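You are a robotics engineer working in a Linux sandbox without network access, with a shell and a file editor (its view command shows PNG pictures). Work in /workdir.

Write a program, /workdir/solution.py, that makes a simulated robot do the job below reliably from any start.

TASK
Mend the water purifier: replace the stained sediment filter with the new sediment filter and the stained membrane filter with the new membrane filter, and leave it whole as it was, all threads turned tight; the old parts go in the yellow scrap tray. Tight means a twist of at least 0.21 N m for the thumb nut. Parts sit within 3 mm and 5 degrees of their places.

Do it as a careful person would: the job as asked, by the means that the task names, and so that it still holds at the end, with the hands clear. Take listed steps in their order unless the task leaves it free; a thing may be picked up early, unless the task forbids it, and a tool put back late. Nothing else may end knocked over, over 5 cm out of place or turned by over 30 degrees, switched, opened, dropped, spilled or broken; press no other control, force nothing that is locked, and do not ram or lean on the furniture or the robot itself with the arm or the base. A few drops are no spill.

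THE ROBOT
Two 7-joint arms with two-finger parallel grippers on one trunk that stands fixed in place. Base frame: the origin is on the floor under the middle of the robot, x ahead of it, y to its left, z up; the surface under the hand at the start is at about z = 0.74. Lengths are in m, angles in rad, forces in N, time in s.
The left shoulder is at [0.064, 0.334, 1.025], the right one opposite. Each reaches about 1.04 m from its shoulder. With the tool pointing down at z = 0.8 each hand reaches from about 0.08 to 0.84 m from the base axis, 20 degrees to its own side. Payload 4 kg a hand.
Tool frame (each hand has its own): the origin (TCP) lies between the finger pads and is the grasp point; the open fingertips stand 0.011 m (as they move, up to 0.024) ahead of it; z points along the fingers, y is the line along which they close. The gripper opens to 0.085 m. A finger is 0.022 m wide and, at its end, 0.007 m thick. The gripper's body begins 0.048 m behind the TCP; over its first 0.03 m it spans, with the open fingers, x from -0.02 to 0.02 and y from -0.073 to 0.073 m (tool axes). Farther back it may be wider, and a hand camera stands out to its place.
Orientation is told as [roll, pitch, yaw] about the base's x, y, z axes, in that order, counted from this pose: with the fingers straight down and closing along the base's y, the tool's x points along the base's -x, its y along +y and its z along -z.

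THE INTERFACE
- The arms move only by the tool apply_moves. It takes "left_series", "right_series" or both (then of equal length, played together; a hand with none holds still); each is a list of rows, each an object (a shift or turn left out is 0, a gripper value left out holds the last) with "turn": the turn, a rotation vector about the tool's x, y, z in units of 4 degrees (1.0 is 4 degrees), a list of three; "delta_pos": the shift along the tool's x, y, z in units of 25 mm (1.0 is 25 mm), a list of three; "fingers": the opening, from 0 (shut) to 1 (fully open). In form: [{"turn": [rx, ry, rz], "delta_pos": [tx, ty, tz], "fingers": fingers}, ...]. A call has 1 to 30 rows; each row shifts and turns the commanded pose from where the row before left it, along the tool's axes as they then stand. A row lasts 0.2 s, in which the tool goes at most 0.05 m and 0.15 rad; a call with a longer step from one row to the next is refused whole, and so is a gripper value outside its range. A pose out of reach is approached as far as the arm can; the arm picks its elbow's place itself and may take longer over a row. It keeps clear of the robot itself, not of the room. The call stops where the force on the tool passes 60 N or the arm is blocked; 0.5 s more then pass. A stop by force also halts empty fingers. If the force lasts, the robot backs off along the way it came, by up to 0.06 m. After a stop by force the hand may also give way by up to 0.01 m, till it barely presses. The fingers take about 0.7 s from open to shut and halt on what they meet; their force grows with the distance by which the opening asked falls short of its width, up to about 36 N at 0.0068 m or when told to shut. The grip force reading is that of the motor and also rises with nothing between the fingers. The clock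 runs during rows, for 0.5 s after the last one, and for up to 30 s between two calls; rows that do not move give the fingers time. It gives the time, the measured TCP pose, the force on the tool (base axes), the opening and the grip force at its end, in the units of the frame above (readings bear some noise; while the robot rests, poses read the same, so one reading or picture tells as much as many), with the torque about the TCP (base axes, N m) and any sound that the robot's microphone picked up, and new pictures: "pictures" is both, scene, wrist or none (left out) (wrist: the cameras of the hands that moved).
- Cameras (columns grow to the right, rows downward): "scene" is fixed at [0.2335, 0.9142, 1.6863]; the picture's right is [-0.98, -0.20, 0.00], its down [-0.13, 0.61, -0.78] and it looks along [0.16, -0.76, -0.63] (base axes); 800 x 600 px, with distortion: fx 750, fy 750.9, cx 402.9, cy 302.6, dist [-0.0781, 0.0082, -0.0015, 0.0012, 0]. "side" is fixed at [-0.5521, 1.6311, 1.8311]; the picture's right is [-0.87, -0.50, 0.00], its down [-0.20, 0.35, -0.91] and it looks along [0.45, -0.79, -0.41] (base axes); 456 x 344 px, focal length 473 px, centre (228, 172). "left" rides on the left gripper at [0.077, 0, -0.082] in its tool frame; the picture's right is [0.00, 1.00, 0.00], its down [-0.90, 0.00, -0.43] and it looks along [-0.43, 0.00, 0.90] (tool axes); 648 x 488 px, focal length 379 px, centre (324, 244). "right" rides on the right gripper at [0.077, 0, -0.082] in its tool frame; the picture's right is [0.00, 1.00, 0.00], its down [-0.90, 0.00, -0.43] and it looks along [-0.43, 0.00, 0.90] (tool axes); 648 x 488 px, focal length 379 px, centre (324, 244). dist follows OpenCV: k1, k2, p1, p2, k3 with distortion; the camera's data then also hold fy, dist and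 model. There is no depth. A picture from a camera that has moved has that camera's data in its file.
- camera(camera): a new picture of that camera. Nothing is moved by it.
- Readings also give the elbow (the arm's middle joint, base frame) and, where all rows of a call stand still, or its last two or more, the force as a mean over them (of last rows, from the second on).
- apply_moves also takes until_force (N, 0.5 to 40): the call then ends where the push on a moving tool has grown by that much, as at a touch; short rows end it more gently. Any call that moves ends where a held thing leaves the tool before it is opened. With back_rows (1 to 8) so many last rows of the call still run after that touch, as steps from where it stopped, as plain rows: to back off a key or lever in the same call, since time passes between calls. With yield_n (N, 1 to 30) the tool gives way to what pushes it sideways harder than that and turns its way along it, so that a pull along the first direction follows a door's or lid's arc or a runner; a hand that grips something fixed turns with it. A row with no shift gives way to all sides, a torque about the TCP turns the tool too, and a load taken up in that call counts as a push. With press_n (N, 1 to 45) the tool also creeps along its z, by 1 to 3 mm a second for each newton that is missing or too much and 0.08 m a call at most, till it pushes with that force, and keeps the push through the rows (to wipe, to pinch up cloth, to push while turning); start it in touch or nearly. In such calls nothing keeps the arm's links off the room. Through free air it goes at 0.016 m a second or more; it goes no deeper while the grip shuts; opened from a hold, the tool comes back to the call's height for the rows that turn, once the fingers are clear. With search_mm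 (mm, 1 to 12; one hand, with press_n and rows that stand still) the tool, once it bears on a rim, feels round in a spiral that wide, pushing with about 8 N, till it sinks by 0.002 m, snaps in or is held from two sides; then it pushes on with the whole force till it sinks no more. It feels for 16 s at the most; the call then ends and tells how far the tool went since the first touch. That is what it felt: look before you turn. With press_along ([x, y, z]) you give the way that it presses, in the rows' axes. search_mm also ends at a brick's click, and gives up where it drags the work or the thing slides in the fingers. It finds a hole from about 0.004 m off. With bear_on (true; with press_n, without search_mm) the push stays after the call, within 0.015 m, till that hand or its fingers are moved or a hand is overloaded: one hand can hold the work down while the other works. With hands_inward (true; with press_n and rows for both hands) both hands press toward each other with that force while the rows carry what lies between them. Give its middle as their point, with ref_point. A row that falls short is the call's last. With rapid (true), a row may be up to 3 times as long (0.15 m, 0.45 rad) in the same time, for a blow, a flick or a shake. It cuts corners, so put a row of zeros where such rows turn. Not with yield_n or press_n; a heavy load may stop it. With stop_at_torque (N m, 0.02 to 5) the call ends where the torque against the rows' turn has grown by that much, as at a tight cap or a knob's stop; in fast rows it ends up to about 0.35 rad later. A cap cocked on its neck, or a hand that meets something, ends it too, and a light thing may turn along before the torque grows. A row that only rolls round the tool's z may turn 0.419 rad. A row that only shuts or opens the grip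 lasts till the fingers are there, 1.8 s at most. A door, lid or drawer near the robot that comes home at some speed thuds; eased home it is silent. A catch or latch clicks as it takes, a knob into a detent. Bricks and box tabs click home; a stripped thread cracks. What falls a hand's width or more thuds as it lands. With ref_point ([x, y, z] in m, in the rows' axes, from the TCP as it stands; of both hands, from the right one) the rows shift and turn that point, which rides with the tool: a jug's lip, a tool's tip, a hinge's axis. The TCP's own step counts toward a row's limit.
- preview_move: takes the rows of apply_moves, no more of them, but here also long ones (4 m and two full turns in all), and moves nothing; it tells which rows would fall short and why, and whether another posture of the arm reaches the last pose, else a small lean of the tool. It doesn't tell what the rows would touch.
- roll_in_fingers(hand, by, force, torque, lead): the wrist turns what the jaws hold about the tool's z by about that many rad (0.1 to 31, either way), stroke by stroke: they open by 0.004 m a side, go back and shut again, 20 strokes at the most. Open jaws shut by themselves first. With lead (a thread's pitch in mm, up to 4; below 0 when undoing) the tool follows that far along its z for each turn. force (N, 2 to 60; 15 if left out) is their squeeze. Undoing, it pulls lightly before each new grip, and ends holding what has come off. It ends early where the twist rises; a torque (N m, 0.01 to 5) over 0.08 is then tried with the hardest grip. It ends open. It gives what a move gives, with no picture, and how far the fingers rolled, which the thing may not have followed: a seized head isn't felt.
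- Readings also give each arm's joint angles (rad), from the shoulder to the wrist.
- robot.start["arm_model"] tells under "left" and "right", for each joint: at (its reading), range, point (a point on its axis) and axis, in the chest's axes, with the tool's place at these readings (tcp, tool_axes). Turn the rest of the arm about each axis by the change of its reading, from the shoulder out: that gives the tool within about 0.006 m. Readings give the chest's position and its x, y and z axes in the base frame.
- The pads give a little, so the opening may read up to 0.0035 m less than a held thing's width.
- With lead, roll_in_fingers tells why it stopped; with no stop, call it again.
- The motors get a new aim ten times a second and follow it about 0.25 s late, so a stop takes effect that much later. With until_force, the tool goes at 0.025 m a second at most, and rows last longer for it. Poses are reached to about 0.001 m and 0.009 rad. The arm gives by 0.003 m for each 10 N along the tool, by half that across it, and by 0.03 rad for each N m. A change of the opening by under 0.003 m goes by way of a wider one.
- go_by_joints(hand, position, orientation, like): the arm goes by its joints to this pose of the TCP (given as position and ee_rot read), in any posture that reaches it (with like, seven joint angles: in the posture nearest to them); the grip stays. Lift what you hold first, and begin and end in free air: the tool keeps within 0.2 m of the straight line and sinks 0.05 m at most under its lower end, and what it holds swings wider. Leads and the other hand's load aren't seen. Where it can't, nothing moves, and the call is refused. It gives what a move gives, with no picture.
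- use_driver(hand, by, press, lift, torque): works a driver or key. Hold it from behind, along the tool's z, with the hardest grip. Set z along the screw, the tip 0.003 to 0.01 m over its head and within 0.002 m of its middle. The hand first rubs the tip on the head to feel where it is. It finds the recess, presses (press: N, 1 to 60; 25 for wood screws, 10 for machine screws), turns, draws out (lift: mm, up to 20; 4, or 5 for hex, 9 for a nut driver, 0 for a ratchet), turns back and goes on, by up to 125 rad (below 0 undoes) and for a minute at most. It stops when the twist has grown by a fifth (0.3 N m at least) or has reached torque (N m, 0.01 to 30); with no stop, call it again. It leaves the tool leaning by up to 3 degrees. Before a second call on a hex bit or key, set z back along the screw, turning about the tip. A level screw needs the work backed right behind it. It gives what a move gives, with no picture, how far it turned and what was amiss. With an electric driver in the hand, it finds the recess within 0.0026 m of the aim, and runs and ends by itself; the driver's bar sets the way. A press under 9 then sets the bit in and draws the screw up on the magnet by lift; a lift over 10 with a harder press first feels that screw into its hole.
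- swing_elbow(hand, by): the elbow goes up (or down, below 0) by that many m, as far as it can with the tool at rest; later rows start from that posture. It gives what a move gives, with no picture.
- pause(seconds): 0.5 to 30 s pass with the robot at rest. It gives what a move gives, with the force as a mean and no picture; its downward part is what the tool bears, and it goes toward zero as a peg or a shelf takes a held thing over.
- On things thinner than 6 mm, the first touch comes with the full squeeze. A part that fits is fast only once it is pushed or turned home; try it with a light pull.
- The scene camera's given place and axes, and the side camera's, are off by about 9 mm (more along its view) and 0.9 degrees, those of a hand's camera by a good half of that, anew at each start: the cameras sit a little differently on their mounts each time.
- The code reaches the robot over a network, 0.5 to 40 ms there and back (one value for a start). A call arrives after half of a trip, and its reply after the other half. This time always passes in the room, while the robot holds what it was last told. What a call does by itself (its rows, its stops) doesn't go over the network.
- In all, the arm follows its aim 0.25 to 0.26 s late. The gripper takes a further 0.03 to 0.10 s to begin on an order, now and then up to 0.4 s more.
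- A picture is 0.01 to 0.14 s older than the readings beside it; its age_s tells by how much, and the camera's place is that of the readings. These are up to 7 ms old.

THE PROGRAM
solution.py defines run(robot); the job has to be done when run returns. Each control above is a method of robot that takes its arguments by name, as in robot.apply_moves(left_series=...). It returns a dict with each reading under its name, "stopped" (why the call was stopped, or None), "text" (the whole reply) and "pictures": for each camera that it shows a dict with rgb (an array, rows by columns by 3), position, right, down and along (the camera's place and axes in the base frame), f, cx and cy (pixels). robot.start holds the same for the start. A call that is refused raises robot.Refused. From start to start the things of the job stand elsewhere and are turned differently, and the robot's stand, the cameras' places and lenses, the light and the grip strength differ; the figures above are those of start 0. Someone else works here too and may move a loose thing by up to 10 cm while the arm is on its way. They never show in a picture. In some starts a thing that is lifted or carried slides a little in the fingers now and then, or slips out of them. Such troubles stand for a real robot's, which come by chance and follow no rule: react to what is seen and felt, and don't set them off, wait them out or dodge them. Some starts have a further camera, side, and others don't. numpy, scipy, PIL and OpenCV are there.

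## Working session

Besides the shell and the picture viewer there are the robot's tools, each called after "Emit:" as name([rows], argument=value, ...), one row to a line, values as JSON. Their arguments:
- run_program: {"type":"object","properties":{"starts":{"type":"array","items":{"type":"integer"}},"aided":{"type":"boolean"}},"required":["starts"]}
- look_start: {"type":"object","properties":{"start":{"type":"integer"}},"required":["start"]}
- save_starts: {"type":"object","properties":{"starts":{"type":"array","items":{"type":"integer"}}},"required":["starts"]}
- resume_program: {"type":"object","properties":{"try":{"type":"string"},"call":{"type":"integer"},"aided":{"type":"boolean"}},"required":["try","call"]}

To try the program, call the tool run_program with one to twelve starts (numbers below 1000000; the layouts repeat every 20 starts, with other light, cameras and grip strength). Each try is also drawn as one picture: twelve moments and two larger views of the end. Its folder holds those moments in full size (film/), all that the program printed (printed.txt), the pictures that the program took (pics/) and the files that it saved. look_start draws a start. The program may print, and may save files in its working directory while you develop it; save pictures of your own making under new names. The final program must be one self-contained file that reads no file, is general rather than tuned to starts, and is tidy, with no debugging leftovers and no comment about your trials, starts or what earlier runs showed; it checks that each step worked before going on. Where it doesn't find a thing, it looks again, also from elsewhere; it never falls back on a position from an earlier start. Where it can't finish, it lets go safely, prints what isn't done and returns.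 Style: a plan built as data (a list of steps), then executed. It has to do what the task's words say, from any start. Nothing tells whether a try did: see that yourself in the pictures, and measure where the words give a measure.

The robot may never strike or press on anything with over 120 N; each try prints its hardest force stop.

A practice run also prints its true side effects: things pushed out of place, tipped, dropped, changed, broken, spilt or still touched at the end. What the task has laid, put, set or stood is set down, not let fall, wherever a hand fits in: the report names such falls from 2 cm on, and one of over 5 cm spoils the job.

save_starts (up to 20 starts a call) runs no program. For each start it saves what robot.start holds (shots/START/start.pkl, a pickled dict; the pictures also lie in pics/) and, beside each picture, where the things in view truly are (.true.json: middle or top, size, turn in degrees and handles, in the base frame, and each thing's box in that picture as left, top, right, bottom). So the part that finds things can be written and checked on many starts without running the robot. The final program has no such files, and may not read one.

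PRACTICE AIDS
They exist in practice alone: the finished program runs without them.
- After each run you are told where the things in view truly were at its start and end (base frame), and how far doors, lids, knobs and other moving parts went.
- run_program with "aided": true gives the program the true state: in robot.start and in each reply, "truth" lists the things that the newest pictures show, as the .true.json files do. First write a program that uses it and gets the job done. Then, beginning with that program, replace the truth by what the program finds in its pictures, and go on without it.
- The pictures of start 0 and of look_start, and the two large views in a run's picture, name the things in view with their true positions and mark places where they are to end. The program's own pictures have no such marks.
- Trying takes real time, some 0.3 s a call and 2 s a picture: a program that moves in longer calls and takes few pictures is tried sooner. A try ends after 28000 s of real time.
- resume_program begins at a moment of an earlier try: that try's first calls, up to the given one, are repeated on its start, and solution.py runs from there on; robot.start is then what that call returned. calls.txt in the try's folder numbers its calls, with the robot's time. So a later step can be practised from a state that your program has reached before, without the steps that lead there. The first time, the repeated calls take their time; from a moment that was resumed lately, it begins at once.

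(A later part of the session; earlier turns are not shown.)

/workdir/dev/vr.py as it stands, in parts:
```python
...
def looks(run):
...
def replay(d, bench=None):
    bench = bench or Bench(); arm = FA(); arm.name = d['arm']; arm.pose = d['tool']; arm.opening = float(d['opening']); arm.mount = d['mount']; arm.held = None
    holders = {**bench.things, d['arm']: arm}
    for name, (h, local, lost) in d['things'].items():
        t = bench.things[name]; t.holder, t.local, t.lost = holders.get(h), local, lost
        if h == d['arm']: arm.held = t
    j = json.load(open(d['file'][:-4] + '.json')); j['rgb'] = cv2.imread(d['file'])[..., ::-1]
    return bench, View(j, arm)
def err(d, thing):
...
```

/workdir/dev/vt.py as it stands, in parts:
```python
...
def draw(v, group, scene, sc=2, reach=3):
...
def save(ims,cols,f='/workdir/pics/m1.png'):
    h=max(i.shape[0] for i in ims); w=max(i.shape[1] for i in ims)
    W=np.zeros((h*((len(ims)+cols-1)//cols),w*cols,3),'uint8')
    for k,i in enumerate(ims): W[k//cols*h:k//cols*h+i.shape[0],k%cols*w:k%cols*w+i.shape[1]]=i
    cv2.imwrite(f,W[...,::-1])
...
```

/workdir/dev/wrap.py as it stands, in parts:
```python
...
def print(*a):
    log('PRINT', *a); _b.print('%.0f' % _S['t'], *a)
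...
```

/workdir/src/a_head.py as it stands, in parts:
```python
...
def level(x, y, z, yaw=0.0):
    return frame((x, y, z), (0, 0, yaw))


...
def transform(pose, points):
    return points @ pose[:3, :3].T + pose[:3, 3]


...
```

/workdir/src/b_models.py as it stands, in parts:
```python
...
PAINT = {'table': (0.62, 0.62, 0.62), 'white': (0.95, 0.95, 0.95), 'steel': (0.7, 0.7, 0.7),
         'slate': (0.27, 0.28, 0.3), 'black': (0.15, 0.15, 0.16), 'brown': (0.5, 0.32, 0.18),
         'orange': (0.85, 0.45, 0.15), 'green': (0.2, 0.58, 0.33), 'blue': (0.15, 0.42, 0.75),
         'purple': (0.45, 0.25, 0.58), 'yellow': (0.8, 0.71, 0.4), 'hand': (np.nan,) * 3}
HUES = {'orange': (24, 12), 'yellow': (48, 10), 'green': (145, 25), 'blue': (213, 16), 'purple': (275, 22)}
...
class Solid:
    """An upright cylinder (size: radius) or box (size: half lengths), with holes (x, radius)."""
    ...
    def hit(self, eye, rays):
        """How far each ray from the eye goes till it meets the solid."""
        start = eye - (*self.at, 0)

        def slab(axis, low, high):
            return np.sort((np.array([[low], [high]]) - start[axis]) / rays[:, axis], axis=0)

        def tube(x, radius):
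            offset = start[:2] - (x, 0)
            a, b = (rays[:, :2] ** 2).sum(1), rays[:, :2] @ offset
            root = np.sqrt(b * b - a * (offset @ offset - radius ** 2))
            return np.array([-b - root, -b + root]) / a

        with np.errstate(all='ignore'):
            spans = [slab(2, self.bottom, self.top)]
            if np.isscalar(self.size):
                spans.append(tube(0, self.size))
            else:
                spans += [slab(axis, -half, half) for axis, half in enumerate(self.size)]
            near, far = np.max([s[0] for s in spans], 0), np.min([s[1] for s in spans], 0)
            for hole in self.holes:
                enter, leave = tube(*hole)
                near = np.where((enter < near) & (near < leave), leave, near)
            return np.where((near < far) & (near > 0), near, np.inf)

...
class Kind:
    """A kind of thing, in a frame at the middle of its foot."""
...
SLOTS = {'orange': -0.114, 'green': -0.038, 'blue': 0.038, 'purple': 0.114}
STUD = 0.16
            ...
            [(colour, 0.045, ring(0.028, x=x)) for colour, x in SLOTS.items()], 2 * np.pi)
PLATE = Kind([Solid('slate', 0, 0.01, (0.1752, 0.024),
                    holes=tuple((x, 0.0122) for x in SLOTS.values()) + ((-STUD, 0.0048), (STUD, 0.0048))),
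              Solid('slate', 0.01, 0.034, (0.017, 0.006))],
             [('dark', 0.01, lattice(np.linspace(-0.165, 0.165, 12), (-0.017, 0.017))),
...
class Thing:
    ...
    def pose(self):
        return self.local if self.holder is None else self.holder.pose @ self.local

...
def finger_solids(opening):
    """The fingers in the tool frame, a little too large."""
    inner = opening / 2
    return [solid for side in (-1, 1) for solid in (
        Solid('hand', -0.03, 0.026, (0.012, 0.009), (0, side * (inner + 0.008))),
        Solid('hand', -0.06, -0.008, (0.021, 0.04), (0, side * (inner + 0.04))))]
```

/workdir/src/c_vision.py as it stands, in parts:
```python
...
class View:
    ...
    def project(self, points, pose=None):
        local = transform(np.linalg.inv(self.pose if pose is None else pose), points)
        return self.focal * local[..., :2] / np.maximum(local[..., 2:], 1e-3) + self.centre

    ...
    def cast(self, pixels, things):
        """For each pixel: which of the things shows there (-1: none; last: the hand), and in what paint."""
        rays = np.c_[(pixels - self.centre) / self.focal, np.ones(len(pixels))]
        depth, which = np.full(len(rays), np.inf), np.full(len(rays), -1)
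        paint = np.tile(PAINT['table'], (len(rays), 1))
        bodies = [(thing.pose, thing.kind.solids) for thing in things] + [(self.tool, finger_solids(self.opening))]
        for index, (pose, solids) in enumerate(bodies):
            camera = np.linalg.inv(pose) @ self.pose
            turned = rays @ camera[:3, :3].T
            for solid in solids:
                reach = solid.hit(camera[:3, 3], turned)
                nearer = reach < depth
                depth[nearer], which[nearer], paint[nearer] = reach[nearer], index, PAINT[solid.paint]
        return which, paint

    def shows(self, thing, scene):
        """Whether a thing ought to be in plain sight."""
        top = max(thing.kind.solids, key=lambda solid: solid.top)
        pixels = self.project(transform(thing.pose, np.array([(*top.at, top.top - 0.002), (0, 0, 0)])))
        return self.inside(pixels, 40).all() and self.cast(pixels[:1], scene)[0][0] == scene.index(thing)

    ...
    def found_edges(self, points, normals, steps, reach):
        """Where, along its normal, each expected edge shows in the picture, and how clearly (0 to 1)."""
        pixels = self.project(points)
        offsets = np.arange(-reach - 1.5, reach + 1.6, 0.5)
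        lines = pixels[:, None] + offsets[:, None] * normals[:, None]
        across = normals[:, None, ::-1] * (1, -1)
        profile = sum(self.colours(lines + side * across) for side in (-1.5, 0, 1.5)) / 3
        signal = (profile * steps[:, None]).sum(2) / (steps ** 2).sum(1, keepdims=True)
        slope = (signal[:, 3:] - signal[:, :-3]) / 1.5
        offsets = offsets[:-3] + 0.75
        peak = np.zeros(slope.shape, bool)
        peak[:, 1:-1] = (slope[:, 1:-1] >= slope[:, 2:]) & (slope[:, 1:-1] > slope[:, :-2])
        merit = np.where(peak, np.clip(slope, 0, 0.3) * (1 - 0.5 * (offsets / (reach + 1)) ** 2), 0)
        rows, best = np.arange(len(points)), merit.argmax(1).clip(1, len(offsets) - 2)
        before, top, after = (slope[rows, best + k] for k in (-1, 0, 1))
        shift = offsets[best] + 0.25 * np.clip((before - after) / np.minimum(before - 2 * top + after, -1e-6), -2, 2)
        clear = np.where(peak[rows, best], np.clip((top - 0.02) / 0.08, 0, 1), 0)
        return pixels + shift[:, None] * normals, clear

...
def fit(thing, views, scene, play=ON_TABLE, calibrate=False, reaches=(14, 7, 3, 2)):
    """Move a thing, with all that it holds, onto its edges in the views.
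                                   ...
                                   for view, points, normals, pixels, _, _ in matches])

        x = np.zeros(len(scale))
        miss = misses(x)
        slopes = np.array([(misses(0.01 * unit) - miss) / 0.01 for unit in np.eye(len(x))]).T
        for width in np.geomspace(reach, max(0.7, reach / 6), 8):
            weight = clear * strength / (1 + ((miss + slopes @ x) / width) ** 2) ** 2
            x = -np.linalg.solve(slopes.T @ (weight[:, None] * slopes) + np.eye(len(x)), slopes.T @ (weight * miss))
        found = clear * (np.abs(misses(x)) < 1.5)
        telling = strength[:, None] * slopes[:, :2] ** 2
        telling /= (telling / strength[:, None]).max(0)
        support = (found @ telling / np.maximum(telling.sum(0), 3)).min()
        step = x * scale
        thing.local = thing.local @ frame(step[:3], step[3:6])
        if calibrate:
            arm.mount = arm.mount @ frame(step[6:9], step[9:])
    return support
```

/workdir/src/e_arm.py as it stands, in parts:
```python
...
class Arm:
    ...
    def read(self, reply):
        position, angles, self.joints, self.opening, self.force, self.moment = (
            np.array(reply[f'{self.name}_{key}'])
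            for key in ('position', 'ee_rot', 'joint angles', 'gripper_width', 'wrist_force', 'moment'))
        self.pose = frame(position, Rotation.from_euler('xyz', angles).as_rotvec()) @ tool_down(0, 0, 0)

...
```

```bash
cd /workdir && cat dev/build.sh dev/wrap.py dev/l.sh dev/vr.py dev/t12.py dev/x3.py; ls dev; ls
```

```text
#!/bin/bash
# build.sh [final] | build.sh dev [RESUME state file] [STOP index]
cd /workdir; cat src/*.py > solution.py
if [ "$1" != final ]; then cat dev/wrap.py >> solution.py; echo "RESUME, STOP = '$2', ${3:-0}" >> solution.py; fi
python3 -c "import ast;ast.parse(open('solution.py').read())" && wc -l solution.py


# ================= practice wrapper (not part of the final program)
import builtins as _b, pickle as _pk, os as _os, time as _time, traceback as _tb
np.set_printoptions(suppress=True, linewidth=250, precision=1)
_S = dict(t=0.0, n=0, truth=None, cpu=0.0)
def log(*a):
    with open('log.txt', 'a') as f: _b.print('%4d %6.1f' % (_S['n'], _S['t']), *a, file=f)
def print(*a):
    log('PRINT', *a); _b.print('%.0f' % _S['t'], *a)
class _Robot:
    def __init__(s, robot): s._r = robot; s.start = robot.start; s.Refused = robot.Refused
    def __getattr__(s, name):
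        if name.startswith('_'): raise AttributeError(name)
        def f(**k):
            _S['n'] += 1
            try: r = getattr(s._r, name)(**k)
            except s.Refused as e:
                log('REFUSED', name, k, e); raise
            _S['t'] = r.get('t', _S['t'])
            if name == 'camera': _S['truth'] = r.get('truth'); return r
            if name == 'pause': return r
            a = k.get('hand') or ('left' if 'left_series' in k else 'right')
            rows = k.get(a + '_series', [])
            what = 'joints' if not rows else 'grip' if 'fingers' in rows[0] else 'rows%d' % len(rows)
            ex = [l[:110] for l in r['text'].split('\n') if not l.startswith(('left_', 'right_', 'chest', 't:', 'hardest', 'stops so far', 'truth')) and 'joints allow' not in l]
            ex = ['FORCE' if 'changed by as much' in l else 'TORQUE' if 'torque grew' in l else l for l in ex]
            log('  ', a[0], what, *[f'{x}={k[x]}' for x in k if x in ('until_force', 'stop_at_torque')], np.array(r[a + '_position']) * 1000, 'rot', r[a + '_ee_rot'], 'F', r[a + '_wrist_force'], 'M', r[a + '_moment'], 'w', r[a + '_gripper_width'], 'elb', np.round(np.array(r[a + '_elbow']) * 100).astype(int), *ex)
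            return r
        return f
def _true(thing):
    if not _S['truth'] or thing.local is None: return ''
    name = {'purifier': 'purifier base', 'scrap tray': 'scrap'}.get(thing.name, thing.name.replace('new ', ''))
    name = 'thumb nut' if 'nut' in name else 'link pipe' if 'pipe' in name else name
    top = max(s.top for s in thing.kind.solids); c = transform(thing.pose, np.array([0, 0, top / 2]))
    xs = [x for x in _S['truth'] if x['name'] == name]
    if not xs: return 'true -'
    x = min(xs, key=lambda x: np.linalg.norm(np.array(x.get('centre', x.get('top'))) - c))
    dy = np.degrees(wrap(heading(thing.pose) - np.radians(x['yaw']), np.pi)) if thing.kind.period else 0
    return f"err {(c - x.get('centre', x.get('top'))) * 1000} {dy:.1f} tilt {x.get('tilt')}"
_fit = fit
def fit(thing, views, scene, *a, **k):
    p = thing.pose; s = _fit(thing, views, scene, *a, **k)
    log('  fit', thing.name, 'sup %.2f' % s, 'moved', (thing.pose - p)[:3, 3] * 1000, 'at', thing.pose[:3, 3] * 1000, '%.1f' % np.degrees(heading(thing.pose)), _true(thing))
    return s
_look = Arm.look
def _dump(job):
    return {t.name: (t.holder.name if t.holder else None, t.local, t.lost) for t in job.bench.things.values()}
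def _lookw(self):
    v = _look(self); job = _S['job']
    with open('views.pkl', 'ab') as f:
        _pk.dump(dict(n=_S['n'], arm=self.name, tool=self.pose, opening=self.opening, mount=self.mount, things=_dump(job), truth=_S['truth']), f)
    log('LOOK', self.name, ('held %s %s' % (self.held.name, _true(self.held))) if self.held else '')
    return v
Arm.look = _lookw
_attempt = Job.attempt
def _attemptw(self, step, arguments):
    _S['index'] += 1
    with open('state%02d.pkl' % _S['index'], 'wb') as f:
        _pk.dump(dict(index=_S['index'], n=_S['n'], t=_S['t'], start={k: _S['start'][k] for k in ('arm_model', 'chest position')}, things=_dump(self), table=self.bench.table and {k: v for k, v in vars(self.bench.table).items()},
                      arms=[dict(mount=a.mount, calibrated=a.calibrated, aim=a.aim, held=a.held and a.held.name) for a in self.arms]), f)
    log('STEP', _S['index'], step.__name__, *arguments, 'cpu %.0f' % _time.process_time())
    return _attempt(self, step, arguments)
Job.attempt = _attemptw
_init = Job.__init__
def _initw(self, robot):
    _init(self, robot); _S['job'] = self; st = _S.get('state')
    if st:
        holders = {**self.bench.things, **{a.name: a for a in self.arms}}
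        for name, (h, local, lost) in st['things'].items():
            t = self.bench.things[name]; t.holder, t.local, t.lost = holders.get(h), local, lost
        self.bench.table = Table.__new__(Table); vars(self.bench.table).update(st['table'])
        for a, d in zip(self.arms, st['arms']):
            vars(a).update(d); a.held = self.bench.things.get(d['held'])
Job.__init__ = _initw
_run = run
def run(robot):
    global PLAN
    robot = _Robot(robot); _S['index'] = -1; plan = PLAN
    if robot.start['t'] > 1:
        st = _S['state'] = _pk.load(open(RESUME, 'rb')); robot.start = {**robot.start, **st['start']}
        _S.update(index=st['index'] - 1, n=st['n'], t=st['t']); PLAN = PLAN[st['index']:]
    if STOP: PLAN = PLAN[:STOP - _S['index'] - 1]
    _S['start'] = robot.start
    try: _run(robot)
    except Exception:
        log(_tb.format_exc()); raise
    finally: PLAN = plan
    log('END cpu %.0f' % _time.process_time())
#!/bin/bash
# l.sh rundir : tidy log
sed 's/head pan, tilt: \[[^]]*\]//; s/ elb \[[^]]*\]//; s/  */ /g; s/; the commanded pose is now the measured one//' /workdir/runs/$1/log.txt
# replay of logged views
import sys, pickle, json, glob
exec(''.join(open('/workdir/src/'+f).read() for f in sorted(__import__('os').listdir('/workdir/src'))))
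exec('def draw' + open('/workdir/dev/vt.py').read().split('def draw')[1].split('def calibrated')[0])
np.set_printoptions(suppress=True, linewidth=200, precision=1)
class FA:
    pass
def looks(run):
    L = {}
    with open(f'/workdir/runs/{run}/views.pkl', 'rb') as f:
        while True:
            try: d = pickle.load(f)
            except EOFError: break
            L[d['n']] = d
    for d, p in zip(L.values(), sorted([p for p in glob.glob(f'/workdir/runs/{run}/pics/*.png') if '/000_' not in p], key=lambda p: int(p.split('/')[-1].split('_')[0]))): d['file'] = p
    return L
def replay(d, bench=None):
    bench = bench or Bench(); arm = FA(); arm.name = d['arm']; arm.pose = d['tool']; arm.opening = float(d['opening']); arm.mount = d['mount']; arm.held = None
    holders = {**bench.things, d['arm']: arm}
    for name, (h, local, lost) in d['things'].items():
        t = bench.things[name]; t.holder, t.local, t.lost = holders.get(h), local, lost
        if h == d['arm']: arm.held = t
    j = json.load(open(d['file'][:-4] + '.json')); j['rgb'] = cv2.imread(d['file'])[..., ::-1]
    return bench, View(j, arm)
def err(d, thing):
    name = {'purifier': 'purifier base', 'scrap tray': 'scrap'}.get(thing.name, thing.name.replace('new ', ''))
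    name = 'thumb nut' if 'nut' in name else 'link pipe' if 'pipe' in name else name
    top = max(s.top for s in thing.kind.solids); c = transform(thing.pose, np.array([0, 0, top / 2]))
    xs = [x for x in d['truth'] if x['name'] == name]
    if not xs: return np.full(3, np.nan)
    x = min(xs, key=lambda x: np.linalg.norm(np.array(x.get('centre', x.get('top'))) - c))
    return (c - x.get('centre', x.get('top'))) * 1000
exec(open('/workdir/dev/vr.py').read())
ims=[]
for run,n in (('014_start3',364),('014_start3',367),('014_start6',390),('014_start6',393)):
    d=looks(run)[n]; B,v=replay(d); p=B.things['clamp plate']; print(d['file'])
    s=fit(p,[v],B.scene); print(s,err(d,p))
    ims.append(cv2.resize(draw(v,[p],B.scene,2),None,fx=.75,fy=.75,interpolation=cv2.INTER_AREA))
save(ims,2)

def probe(self, radius, force):
    points = np.r_[[(0, 0)], ring(radius, 8), [(radius, 0), (0, 0)]]
    rows = [{'delta_pos': [*(step / 0.025), 0]} for step in np.diff(points, axis=0)]
    self.call('apply_moves', **{f'{self.name}_series': rows}, press_n=force)
    self.aim = at_height(self.aim, self.pose[2, 3])
def exp(job):
    plate = job.bench.things['clamp plate']; arm = job.arms[0]
    job.grasp(arm, plate); P = arm.aim
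    def tr():
        r = arm.robot.pause(seconds=0.5)
        log('TRUTH', [(x['centre'], x['yaw'], x.get('tilt')) for x in r['truth'] if x['name'] in ('purifier base', 'clamp plate')], r['right_mean force'])
    for a, c, yaw in [(0, 0, 0), (1.2, 0, 0), (0, 1.2, 0), (-2, 0, 0), (0, -2, 0), (0, 0, 0.6), (-1.5, 1.5, -0.5), (2, -1.5, 0.8)]:
        log('TRY', a, c, yaw)
        arm.move(at_height(arm.aim, 0.962), step=0.005)
        arm.move(at_height(P @ frame((a / 1000, c / 1000, 0), (0, 0, np.radians(yaw))), 0.962))
        arm.feel(0.928 - 0.962, force=1.5, step=0.001)
        for radius in (0.0008, 0.0016, 0.0024, 0.0032, 0.0016):
            if arm.pose[2, 3] < 0.936: break
            probe(arm, radius, 2)
        tr()
    arm.move(at_height(arm.aim, 0.962), step=0.005)
PLAN = [None] * 7 + [(exp,)]
base.py
bench0.pkl
bench1.pkl
bench10.pkl
bench11.pkl
bench12.pkl
bench13.pkl
bench14.pkl
bench15.pkl
bench16.pkl
bench17.pkl
bench18.pkl
bench19.pkl
bench2.pkl
bench3.pkl
bench4.pkl
bench5.pkl
bench6.pkl
bench7.pkl
bench8.pkl
bench9.pkl
build.sh
e1.py
e10.py
e12.py
e13.py
e2.py
e3.py
e4.py
e5.py
e6.py
e7.py
e8.py
e9.py
kin.py
l.sh
last.sh
lay.py
mont.py
mount0.pkl
mount1.pkl
mount10.pkl
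mount11.pkl
mount12.pkl
mount13.pkl
mount14.pkl
mount15.pkl
mount16.pkl
mount17.pkl
mount18.pkl
mount19.pkl
mount2.pkl
mount3.pkl
mount4.pkl
mount5.pkl
mount6.pkl
mount7.pkl
mount8.pkl
mount9.pkl
show.py
t1.py
t10.py
t11.py
t12.py
t2.py
t3.py
t4.py
t5.py
t6.py
t7.py
t8.py
t9.py
vr.py
vt.py
wrap.py
x1.py
x2.py
x3.py
x4.py
dev
pics
runs
shots
solution.py
src
start0
```

```bash
cd /workdir && ls runs | tail -30; cat dev/x4.py; cat dev/vt.py | head -80; grep -E "STEP|PRINT|END" runs/014_start6/log.txt | head -60
```

```text
012_start0
012_start1
012_start2
012_start3
012_start4
012_start5
012_start6
012_start7
012_start8
012_start9
013_start10
013_start11
013_start12
013_start13
013_start14
013_start15
013_start16
013_start17
013_start18
013_start19
014_start0
014_start3
014_start6
015_start0
016_start0
017_start0
018_start20
019_start3
020_start3
021_start6

def run(robot):
    np.set_printoptions(suppress=True, linewidth=200, precision=2)
    arm = Arm(robot, 'right'); l = Arm(robot, 'left'); l.travel(l.rest)
    out = open('log.txt', 'w')
    print(arm.chain.range.T, file=out)
    for place in ((0.655, -0.28), (0.35, -0.22)):
        for lo, hi in ((1.6, 5.2), (2.4, 6.0)):
            arm.travel(tool_down(*place, 1.0, arm.easy_yaw(np.array(place), lo)))
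            row = []
            for way in (-1, 1, -1, 1, -1, 1):
                t = robot.pause(seconds=0.5)['t']
                try: arm.spin(way * 3.59)
                except Trouble as e: row.append(str(e))
                r = robot.pause(seconds=0.5)
                row.append('%+d %s j7 %.1f %.1fs' % (way, np.array(r['right_elbow'][1:]), arm.joints[6], r['t'] - t - .5))
            print(place, lo, hi, *row, sep=' | ', file=out, flush=True)
import sys, pickle, glob, time
exec(''.join(open('/workdir/src/'+f).read() for f in ('a_head.py','b_models.py','c_vision.py','d_find.py')))
np.set_printoptions(suppress=True, linewidth=200, precision=1)
class FakeArm:
    def __init__(s): s.mount=np.eye(4); s.held=None
def load(f, arm):
    d=pickle.load(open(f,'rb')); arm.pose=frame(d['p']); arm.pose[:3,:3]=d['R']; arm.opening=d['w']
    v=View(d['pic'],arm); v.truth=d['truth']; v.rgb=d['pic']['rgb']; return v
def rundir(s): return f'/workdir/runs/{12 if s<10 else 13:03d}_start{s}'
NOM={'purifier base':[0],'stained sediment filter':[-.114],'carbon filter':[-.038],'stained membrane filter':[.038],'polishing filter':[.114],'clamp plate':[0],'link pipe':[-.076,.076],'thumb nut':[-.16,.16]}
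def true_purifier(truth):
    b=[x for x in truth if x['name']=='purifier base'][0]; a=np.radians(b['yaw']); u=np.array([np.cos(a),np.sin(a)])
    X,P=[],[]
    for x in truth:
        if x['name'] in NOM:
            s=(np.array(x['centre'][:2])-b['centre'][:2])@u
            X.append(min(NOM[x['name']],key=lambda n:abs(n-s))); P.append(x['centre'][:2])
    k=np.polyfit(X,np.array(P),1)
    return level(*k[1],TABLE,np.arctan2(k[0][1],k[0][0]))
def purifier(pose):
    base=Thing('base',BASE,None,pose); out=[base]
    for c,x in SLOTS.items(): out.append(Thing(c,filter_kind(c,'brown' if c in('orange','blue') else 'white'),base,level(x,0,.03)))
    out.append(Thing('plate',PLATE,base,level(0,0,.155)))
    for s in (-1,1):
        out.append(Thing('nut',NUT,base,level(s*STUD,0,.165))); out.append(Thing('pipe',PIPE,base,level(s*.076,0,.168)))
    return out
def draw(v, group, scene, sc=2, reach=3):
    im=(255*(v.image/1.15).clip(0,1)**0.8).astype('uint8'); im=cv2.resize(im,None,fx=sc,fy=sc,interpolation=cv2.INTER_CUBIC)
    p,n,st=v.expected_edges(group,scene)
    if len(p):
        px=v.project(p); f,c=v.found_edges(p,n,st,reach)
        for a,b,cc in zip(px,f,c):
            ok=cc>0.5 and np.linalg.norm(a-b)<1.5
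            cv2.circle(im,tuple(np.round((a+.5)*sc-.5).astype(int)),1,(0,255,0) if ok else (255,0,0),-1)
    return im
def save(ims,cols,f='/workdir/pics/m1.png'):
    h=max(i.shape[0] for i in ims); w=max(i.shape[1] for i in ims)
    W=np.zeros((h*((len(ims)+cols-1)//cols),w*cols,3),'uint8')
    for k,i in enumerate(ims): W[k//cols*h:k//cols*h+i.shape[0],k%cols*w:k%cols*w+i.shape[1]]=i
    cv2.imwrite(f,W[...,::-1])
def calibrated(s):
    arm=FakeArm(); V=[load(f,arm) for f in sorted(glob.glob(rundir(s)+'/shot_C*.pkl'))]
    T=true_purifier(max((v.truth for v in V),key=len)); S=purifier(T@level(.003,-.003,0,.02))
    sup=fit(S[0],V,S,calibrate=True,reaches=(20,12,6,3,2))
    return arm,V,S,T,sup
def calibrated(s):
    arm=FakeArm(); V=[load(f,arm) for f in sorted(glob.glob(rundir(s)+'/shot_[RC]?.pkl'))]
    T=true_purifier(max((v.truth for v in V),key=len)); S=purifier(T@level(.003,-.003,0,.02))
    sup=fit(S[0],V,S,calibrate=True,reaches=(20,12,6,3,2))
    return arm,V,S,T,sup
def get_mount(s):
    import os
    f=f'/workdir/dev/mount{s}.pkl'
    if not os.path.exists(f):
        arm,V,S,T,sup=calibrated(s); pickle.dump((arm.mount,S[0].pose),open(f,'wb'))
    m,p=pickle.load(open(f,'rb')); arm=FakeArm(); arm.mount=m; return arm,p
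def crop(v,group,scene,c,half=70,sc=5):
    im=draw(v,group,scene,sc); u,w=v.project(np.array(c,float)).astype(int)
    u=np.clip(u,half,648-half); w=np.clip(w,half,488-half)
    return im[(w-half)*sc:(w+half)*sc,(u-half)*sc:(u+half)*sc]
def tr(v,name,near=None):
    c=[x for x in v.truth if x['name']==name]
    if not c: return None
    x=c[0] if near is None else min(c,key=lambda x:np.hypot(*(np.array(x['centre'][:2])-near[:2])))
    return level(*x['centre'][:2],x['foot_top_z'][0],np.radians(x['yaw']))
   0    0.0 STEP 0 survey cpu 1
  27   46.2 STEP 1 lay_aside first pipe cpu 23
  48  100.1 STEP 2 lay_aside second pipe cpu 26
  69  130.0 STEP 3 unscrew first nut cpu 28
 140  261.5 STEP 4 lay_aside first nut cpu 30
 150  282.3 STEP 5 unscrew second nut cpu 31
 220  411.9 STEP 6 lay_aside second nut cpu 32
 230  433.0 STEP 7 lay_aside clamp plate cpu 33
 252  463.8 STEP 8 scrap stained sediment filter cpu 36
 275  502.0 STEP 9 put_in new sediment filter cpu 38
 302  545.0 STEP 10 scrap stained membrane filter cpu 41
 322  577.8 STEP 11 put_in new membrane filter cpu 43
 386  701.6 STEP 12 put_in clamp plate cpu 49
 393  712.8 PRINT put_in: the clamp plate is not where it was
 430  771.6 PRINT put_in: the clamp plate does not sit in its place
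 454  811.5 STEP 13 screw_on second nut cpu 56
 508  913.0 STEP 14 screw_on first nut cpu 59
 562 1013.2 STEP 15 tighten first nut 0.1 cpu 60
 593 1074.8 STEP 16 tighten second nut 0.3 cpu 61
 677 1172.3 PRINT tighten: the second nut does not get tight
 700 1201.5 STEP 17 tighten first nut 0.3 cpu 64
 714 1216.6 STEP 18 tighten second nut 0.3 cpu 65
 735 1239.1 STEP 19 put_in second pipe cpu 67
 762 1277.1 STEP 20 put_in first pipe cpu 69
 788 1312.7 STEP 21 withdraw cpu 71
 789 1318.0 PRINT The purifier is mended.
 789 1318.0 END cpu 71
```

View /workdir/start0/pics/000_scene.png

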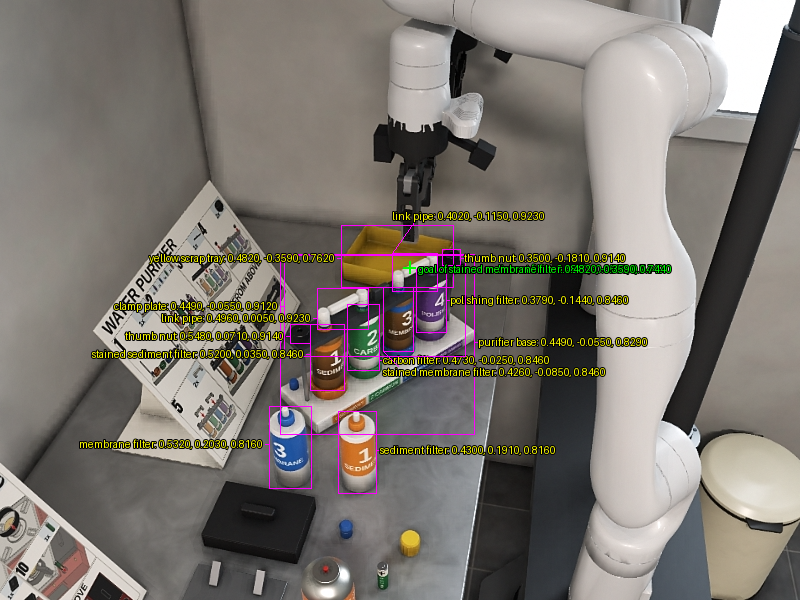

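```bash
cd /workdir && cat > dev/t13.py <<'EOF'
exec(open('/workdir/dev/vr.py').read())
ims=[]
for run,n in (('014_start3',364),('014_start3',367),('014_start6',390),('014_start6',393)):
    d=looks(run)[n]; B,v=replay(d); p=B.things['clamp plate']
    s=fit(p,[v],B.scene); print(s,err(d,p), p.pose[:3,3])
    im=(255*(v.image/1.15).clip(0,1)**0.8).astype('uint8')
    c=v.project(transform(p.pose,np.array([0,0,0.01]))).astype(int)
    ims.append(cv2.resize(im,None,fx=1.2,fy=1.2,interpolation=cv2.INTER_CUBIC))
save(ims,2)
EOF
OMP_NUM_THREADS=1 python3 dev/t13.py
```

```text
0.5422996835438416 [ 0.6 -0.3  0. ] [0.4 0.  0.7]
0.3161244963891839 [-0.2 -0.8  0. ] [0.4 0.  0.7]
0.4076693148089312 [4.5 0.9 0. ] [ 0.4 -0.3  0.7]
0.34619339962784607 [ 0.  -0.4  0. ] [ 0.4 -0.3  0.7]
```

View /workdir/pics/m1.png

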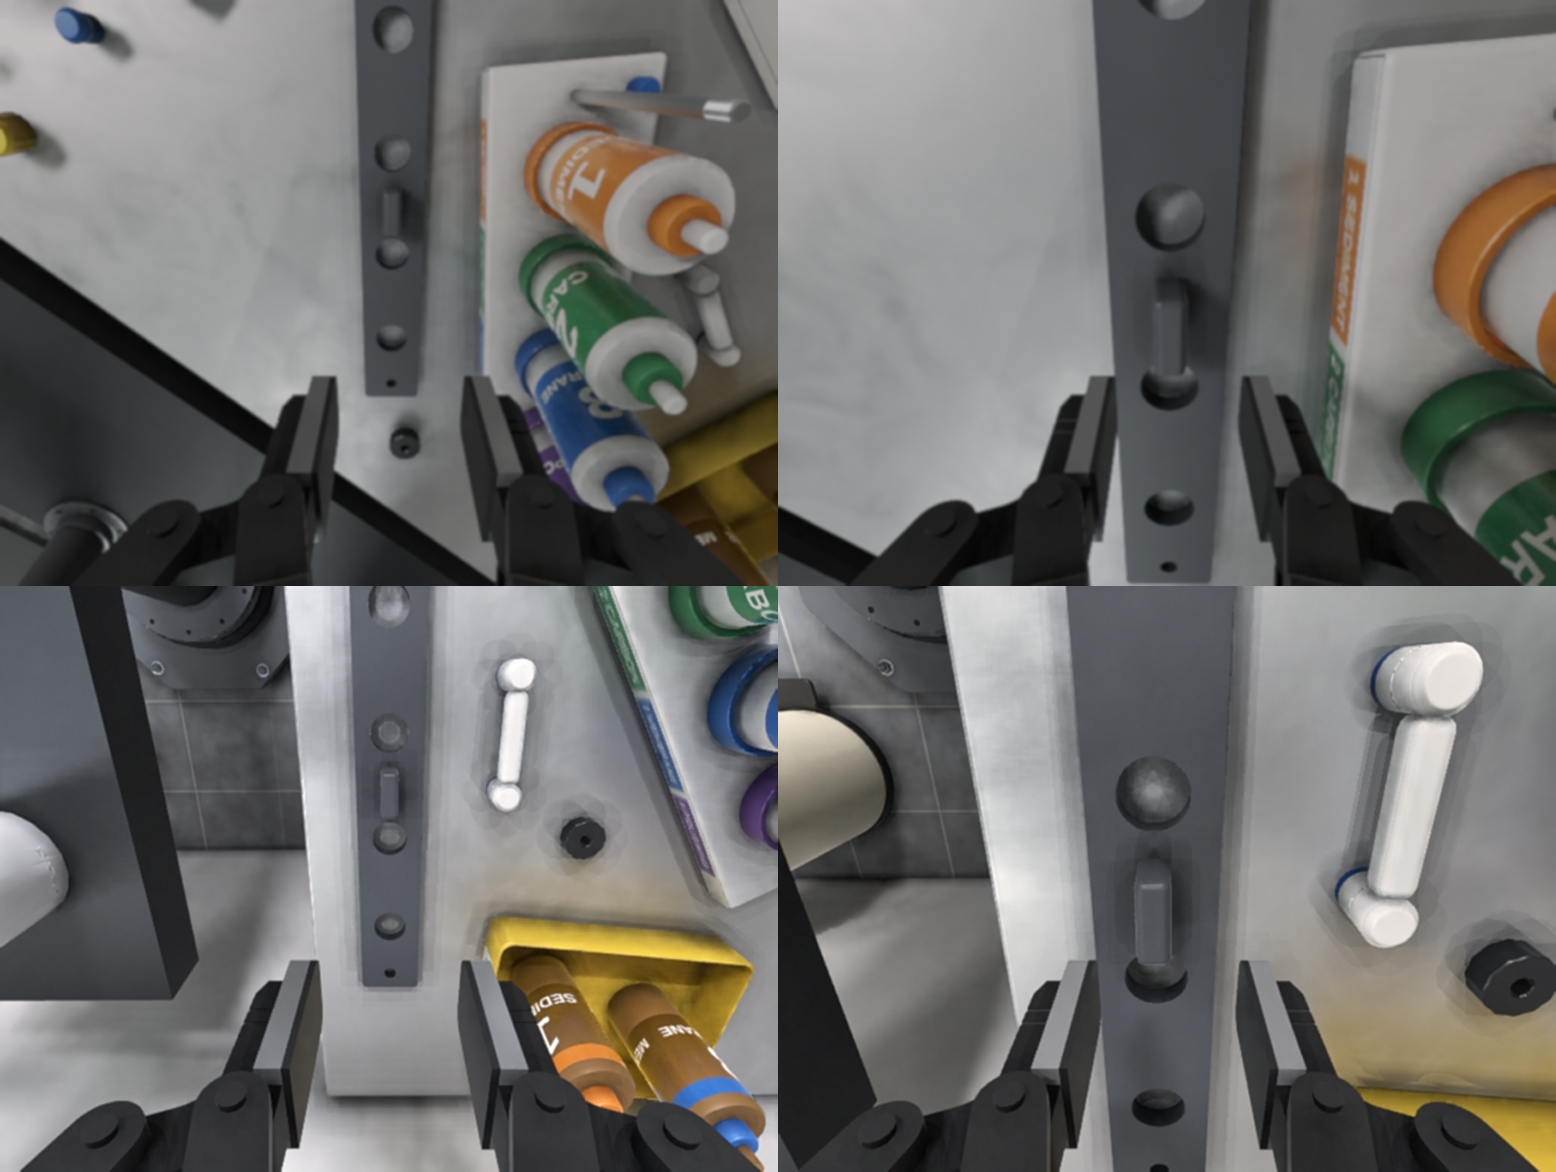

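```bash
cd /workdir && cp -r src src_v014 && python3 - <<'EOF'
import re
p='src/b_models.py'; s=open(p).read()
s=s.replace("""'purple': (0.45, 0.25, 0.58), 'yellow': (0.8, 0.71, 0.4), 'hand': (np.nan,) * 3}""","""'purple': (0.45, 0.25, 0.58), 'yellow': (0.8, 0.71, 0.4), 'unknown': (np.nan,) * 3}""")
s=s.replace("Solid('hand',","Solid('unknown',")
s=s.replace('''        """How far each ray from the eye goes till it meets the solid."""''','''        """How far each ray from the eye goes till it meets the solid, and how well lit it is there."""''')
s=s.replace("""            for hole in self.holes:
                enter, leave = tube(*hole)
                near = np.where((enter < near) & (near < leave), leave, near)
            return np.where((near < far) & (near > 0), near, np.inf)""","""            light = np.ones(len(rays))
            for hole in self.holes:
                enter, leave = tube(*hole)
                within = (enter < near) & (near < leave)
                near[within], light[within] = leave[within], 0.6
            return np.where((near < far) & (near > 0), near, np.inf), light""")
s=s.replace("""PLATE = Kind([Solid('slate', 0, 0.01, (0.1752, 0.024),
                    holes=tuple((x, 0.0122) for x in SLOTS.values()) + ((-STUD, 0.0048), (STUD, 0.0048))),
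              Solid('slate', 0.01, 0.034, (0.017, 0.006))],""","""HOLES = tuple((x, 0.0122) for x in SLOTS.values()) + ((-STUD, 0.0048), (STUD, 0.0048))
PLATE = Kind([Solid('slate', 0, 0.01, (0.1752, 0.024), holes=HOLES), Solid('slate', 0.01, 0.034, (0.017, 0.006)),
              Solid('unknown', 0, 0.0001, (0.17, 0.013))],""")
open(p,'w').write(s)
p='src/c_vision.py'; s=open(p).read()
s=s.replace("""                reach = solid.hit(camera[:3, 3], turned)
                nearer = reach < depth
                depth[nearer], which[nearer], paint[nearer] = reach[nearer], index, PAINT[solid.paint]""","""                reach, light = solid.hit(camera[:3, 3], turned)
                nearer = reach < depth
                depth[nearer], which[nearer] = reach[nearer], index
                paint[nearer] = np.outer(light[nearer], PAINT[solid.paint])""")
s=s.replace("""        telling = strength[:, None] * slopes[:, :2] ** 2
""","""        telling = strength[:, None] * slopes[:, np.flatnonzero(scale[:3] == scale[:3].max())] ** 2
""")
open(p,'w').write(s)
EOF
cat > dev/t14.py <<'EOF'
exec(open('/workdir/dev/vr.py').read())
ims=[]
for run in ('014_start0','014_start3','014_start6'):
    for n,d in looks(run).items():
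        if d['things']['clamp plate'][0] is not None: continue
        B,v=replay(d); p=B.things['clamp plate']
        if not v.shows(p,B.scene): continue
        e0=err(d,p); p0=p.local
        s=fit(p,[v],B.scene); e1=err(d,p)
        p.local=p0@level(0.006,0.003,0,0.02); s2=fit(p,[v],B.scene)
        print(run,n,'dist %.2f'%np.linalg.norm((v.pose-p.pose)[:3,3]),'before',e0,'sup %.2f'%s,e1,'| %.2f'%s2,err(d,p))
        if (run,n) in (('014_start3',364),('014_start3',367),('014_start6',390),('014_start6',393)):
            ims.append(cv2.resize(draw(v,[p],B.scene,2),None,fx=.6,fy=.6,interpolation=cv2.INTER_AREA))
save(ims,2)
EOF
OMP_NUM_THREADS=1 python3 dev/t14.py
```

```text
014_start0 295 dist 0.34 before [0.1 0.3 0. ] sup 0.78 [-0.9  0.3  0. ] | 0.78 [-0.9  0.3  0. ]
014_start0 300 dist 0.50 before [-0.9 -0.2  0. ] sup 1.00 [-1.5  0.3 -0. ] | 1.00 [-1.5  0.3 -0. ]
014_start0 303 dist 0.39 before [-1.4  0.3 -0. ] sup 0.84 [-1.4  0.4 -0. ] | 0.84 [-1.4  0.4 -0. ]
014_start0 326 dist 0.50 before [-1.4  0.4 -0. ] sup 0.72 [-3.6  4.5  0. ] | 0.72 [-3.6  4.5  0. ]
014_start0 329 dist 0.51 before [-1.4  0.4 -0. ] sup 0.57 [-8.5  7.8  0. ] | 0.57 [-8.5  7.8  0. ]
014_start0 362 dist 0.46 before [-1.4  0.4 -0. ] sup 1.00 [-1.   0.9 -0. ] | 1.00 [-1.   0.9 -0. ]
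014_start0 408 dist 0.57 before [-1.  1. -0.] sup 0.89 [-0.8  0.3 -0. ] | 0.89 [-0.8  0.3 -0. ]
014_start0 411 dist 0.49 before [-1.  1. -0.] sup 0.74 [-1.   0.3 -0. ] | 0.74 [-1.   0.4 -0. ]
014_start0 417 dist 0.51 before [-1.  1. -0.] sup 1.00 [-1.4  0.4 -0. ] | 1.00 [-1.4  0.4 -0. ]
014_start0 439 dist 0.57 before [-1.  1. -0.] sup 0.92 [-0.9  0.4 -0. ] | 0.92 [-0.9  0.4 -0. ]
014_start0 442 dist 0.49 before [-1.  1. -0.] sup 0.73 [-0.8  0.1 -0. ] | 0.73 [-0.8  0.1 -0. ]
014_start0 448 dist 0.51 before [-1.  1. -0.] sup 1.00 [-1.5 -0.1 -0. ] | 1.00 [-1.5 -0.1 -0. ]
014_start0 470 dist 0.57 before [-1.  1. -0.] sup 0.94 [-1.   0.5 -0. ] | 0.94 [-1.   0.5 -0. ]
014_start0 476 dist 0.51 before [-1.  1. -0.] sup 1.00 [-1.6  1.  -0. ] | 1.00 [-1.6  1.  -0. ]
014_start0 491 dist 0.57 before [-1.6  0.9 -0. ] sup 0.91 [-1.   0.2 -0. ] | 0.91 [-1.   0.2 -0. ]
014_start0 494 dist 0.49 before [-1.6  0.9 -0. ] sup 0.79 [-0.9  0.3 -0. ] | 0.79 [-0.9  0.3 -0. ]
014_start0 500 dist 0.51 before [-1.6  0.9 -0. ] sup 1.00 [-1.7  0.  -0. ] | 1.00 [-1.7  0.  -0. ]
014_start0 507 dist 0.48 before [-1.6  0.9 -0. ] sup 1.00 [-1.1  0.5 -0. ] | 1.00 [-1.1  0.5 -0. ]
014_start3 262 dist 0.35 before [0.8 0.5 0. ] sup 0.58 [ 0.5 -0.   0. ] | 0.42 [ 2.7 -2.1  0. ]
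014_start3 267 dist 0.45 before [ 0.5 -0.1  0. ] sup 0.66 [ 0.5 -0.2  0. ] | 0.66 [ 0.5 -0.2  0. ]
014_start3 270 dist 0.32 before [ 0.6 -0.2  0. ] sup 0.34 [ 0.1 -0.2  0. ] | 0.34 [ 0.1 -0.2  0. ]
014_start3 290 dist 0.50 before [-0.  -0.3  0. ] sup 0.46 [1.  1.2 0. ] | 0.46 [1.  1.2 0. ]
014_start3 293 dist 0.37 before [-0.  -0.3  0. ] sup 0.87 [ 0.7 -0.2  0. ] | 0.68 [-2.  -2.8  0. ]
014_start3 301 dist 0.44 before [-2.  -2.8  0. ] sup 0.52 [ 0.2 -0.9  0. ] | 0.52 [ 0.2 -0.9  0. ]
014_start3 305 dist 0.32 before [ 1.1 -0.   0. ] sup 0.39 [ 0.1 -0.3  0. ] | 0.39 [ 0.1 -0.3  0. ]
014_start3 312 dist 0.45 before [-0.1 -0.5  0. ] sup 0.63 [0.9 0.2 0. ] | 0.63 [0.9 0.2 0. ]
014_start3 338 dist 0.49 before [0.9 0.2 0. ] sup 0.87 [1.2 0.2 0. ] | 0.87 [1.2 0.2 0. ]
014_start3 341 dist 0.36 before [1.2 0.2 0. ] sup 0.65 [ 0.9 -0.4  0. ] | 0.65 [ 0.9 -0.4  0. ]
014_start3 364 dist 0.35 before [1.2 0.2 0. ] sup 0.45 [ 2.7 -2.1  0. ] | 0.45 [ 2.7 -2.1  0. ]
014_start3 367 dist 0.19 before [ 0.6 -0.3  0. ] sup 0.64 [-0.2 -0.8  0. ] | 0.64 [-0.2 -0.8  0. ]Traceback (most recent call last):
  File "/workdir/dev/t14.py", line 7, in <module>
    if not v.shows(p,B.scene): continue
           ~~~~~~~^^^^^^^^^^^
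  File "<string>", line 276, in shows
ValueError: <__main__.Thing object at 0x7fce175879a0> is not in list
```

```bash
cd /workdir && cat > dev/t13.py <<'EOF'
exec(open('/workdir/dev/vr.py').read())
ims=[]
for run,n in (('014_start3',364),('014_start3',367),('014_start6',390),('014_start6',393)):
    d=looks(run)[n]; B,v=replay(d); p=B.things['clamp plate']
    s=fit(p,[v],B.scene); print(s,err(d,p), p.pose[:3,3])
    im=draw(v,[p],B.scene,2)
    ims.append(im[:,480:860])
save(ims,4)
EOF
OMP_NUM_THREADS=1 python3 dev/t13.py
```

```text
0.452551754088553 [ 2.7 -2.1  0. ] [0.4 0.  0.7]
0.635850141181737 [-0.2 -0.8  0. ] [0.4 0.  0.7]
0.8866915213525866 [0.4 0.7 0. ] [ 0.4 -0.3  0.7]
0.8233010538873146 [ 0.  -0.3  0. ] [ 0.4 -0.3  0.7]
```

View /workdir/pics/m1.png

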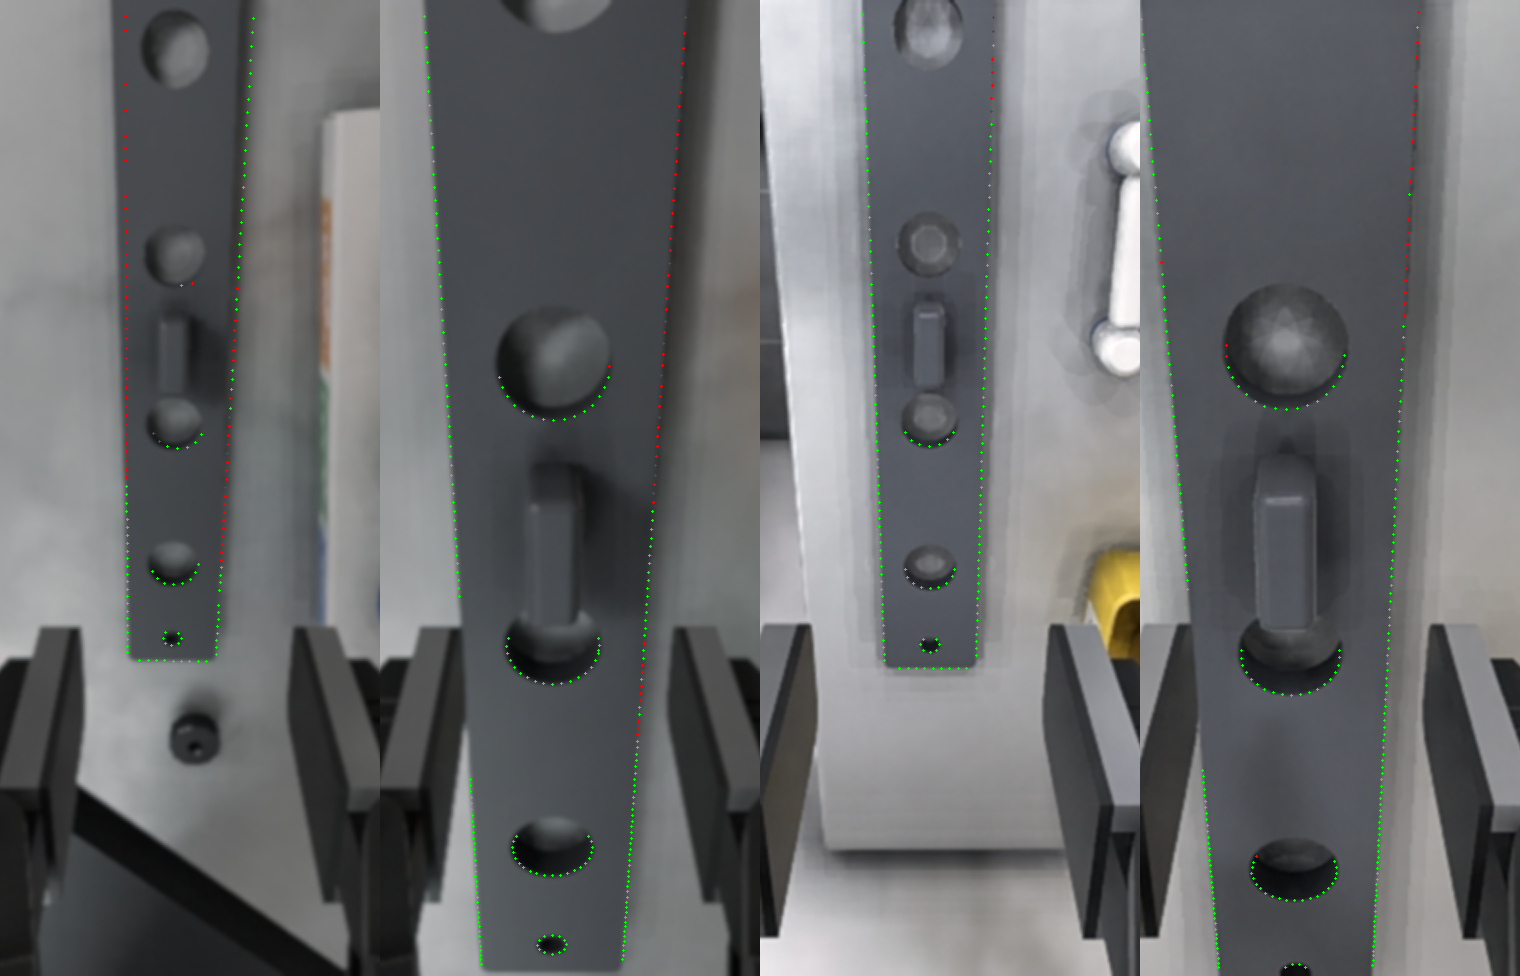

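```bash
cd /workdir && cat > dev/t15.py <<'EOF'
exec(open('/workdir/dev/vr.py').read())
import collections
src=open('/workdir/src/c_vision.py').read()
variant=sys.argv[1]
if variant=='sq':
    src=src.replace("np.clip((top - 0.02) / 0.08, 0, 1), 0)","np.clip((top - 0.02) / 0.08, 0, 3), 0)").replace("found = clear * (","found = np.minimum(clear, 1) * (")
exec(src)
R=collections.defaultdict(list)
for run in ('014_start0','014_start3','014_start6'):
    for n,d in looks(run).items():
        if n<28 or (run=='014_start0' and n>392): continue
        B,v=replay(d)
        for p in B.scene:
            if p.holder is not None or p is B.base or not v.shows(p,B.scene): continue
            p0=p.local; dist=np.linalg.norm((v.pose-p.pose)[:3,3])
            if dist>0.4: continue
            out=[]
            for off,reaches in (((0,0,0,0),(3,2)),((0,0,0,0),(14,7,3,2)),((0.004,0.003,0,0.02),(14,7,3,2))):
                p.local=p0@level(*off); s=fit(p,[v],B.scene,reaches=reaches); out+=[s,np.hypot(*err(d,p)[:2])]
            p.local=p0
            R[p.name.split()[-1],dist<0.24].append(out)
for k in sorted(R):
    a=np.array(R[k]); print(k,len(a),' | '.join('sup %.2f %.2f err %.1f %.1f %.1f'%(np.min(a[:,i]),np.median(a[:,i]),*np.nanpercentile(a[:,i+1],[50,90,100])) for i in (0,2,4)))
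EOF
(OMP_NUM_THREADS=1 python3 dev/t15.py base > /tmp/a.txt &  OMP_NUM_THREADS=1 python3 dev/t15.py sq > /tmp/b.txt; wait); cat /tmp/a.txt; echo; cat /tmp/b.txt
```

```text
('filter', np.False_) 13 sup 0.50 0.73 err 0.7 0.9 0.9 | sup 0.49 0.75 err 0.7 0.9 1.0 | sup 0.49 0.74 err 0.7 0.9 0.9
('nut', np.False_) 32 sup 0.00 1.00 err 0.5 0.8 1.4 | sup 0.00 1.00 err 0.5 0.8 1.4 | sup 0.00 1.00 err 0.5 0.8 4.6
('nut', np.True_) 2 sup 0.91 0.93 err 0.4 0.5 0.5 | sup 0.93 0.94 err 0.4 0.5 0.5 | sup 0.91 0.93 err 0.4 0.5 0.5
('pipe', np.False_) 55 sup 0.00 0.59 err 0.5 1.0 3.7 | sup 0.00 0.60 err 0.5 1.4 3.7 | sup 0.00 0.60 err 0.5 1.4 5.1
('pipe', np.True_) 4 sup 0.48 0.72 err 0.3 0.7 0.8 | sup 0.49 0.72 err 0.3 0.7 0.8 | sup 0.49 0.73 err 0.3 0.7 0.8
('plate', np.False_) 12 sup 0.34 0.61 err 0.7 1.4 1.9 | sup 0.34 0.71 err 0.7 3.1 3.4 | sup 0.34 0.71 err 0.7 3.1 3.4
('plate', np.True_) 4 sup 0.25 0.45 err 2.4 4.2 4.3 | sup 0.62 0.71 err 0.5 0.8 0.8 | sup 0.17 0.63 err 0.7 5.5 7.5
('tray', np.False_) 11 sup 0.51 0.61 err 1.6 2.0 2.0 | sup 0.55 0.62 err 1.7 2.0 2.0 | sup 0.56 0.63 err 1.7 2.0 16.9

('filter', np.False_) 13 sup 0.47 0.73 err 0.7 0.9 0.9 | sup 0.47 0.72 err 0.7 0.9 0.9 | sup 0.45 0.73 err 0.7 0.9 0.9
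('nut', np.False_) 32 sup 0.00 1.00 err 0.5 0.8 1.5 | sup 0.00 1.00 err 0.5 0.8 1.5 | sup 0.00 1.00 err 0.5 0.8 4.6
('nut', np.True_) 2 sup 0.92 0.94 err 0.4 0.5 0.5 | sup 0.91 0.93 err 0.4 0.5 0.5 | sup 0.92 0.93 err 0.4 0.5 0.5
('pipe', np.False_) 55 sup 0.00 0.59 err 0.5 0.9 3.7 | sup 0.00 0.60 err 0.5 1.0 3.7 | sup 0.00 0.59 err 0.5 1.2 5.1
('pipe', np.True_) 4 sup 0.48 0.72 err 0.3 0.7 0.8 | sup 0.49 0.72 err 0.3 0.7 0.8 | sup 0.49 0.72 err 0.3 0.7 0.8
('plate', np.False_) 12 sup 0.34 0.61 err 0.7 1.4 1.9 | sup 0.34 0.71 err 0.6 1.1 1.4 | sup 0.34 0.71 err 0.6 1.1 1.4
('plate', np.True_) 4 sup 0.25 0.45 err 2.4 4.2 4.3 | sup 0.62 0.71 err 0.5 0.8 0.8 | sup 0.19 0.63 err 0.7 5.5 7.6
('tray', np.False_) 11 sup 0.51 0.61 err 1.5 1.9 2.1 | sup 0.58 0.67 err 1.6 1.9 2.0 | sup 0.59 0.67 err 1.6 2.1 16.9
```

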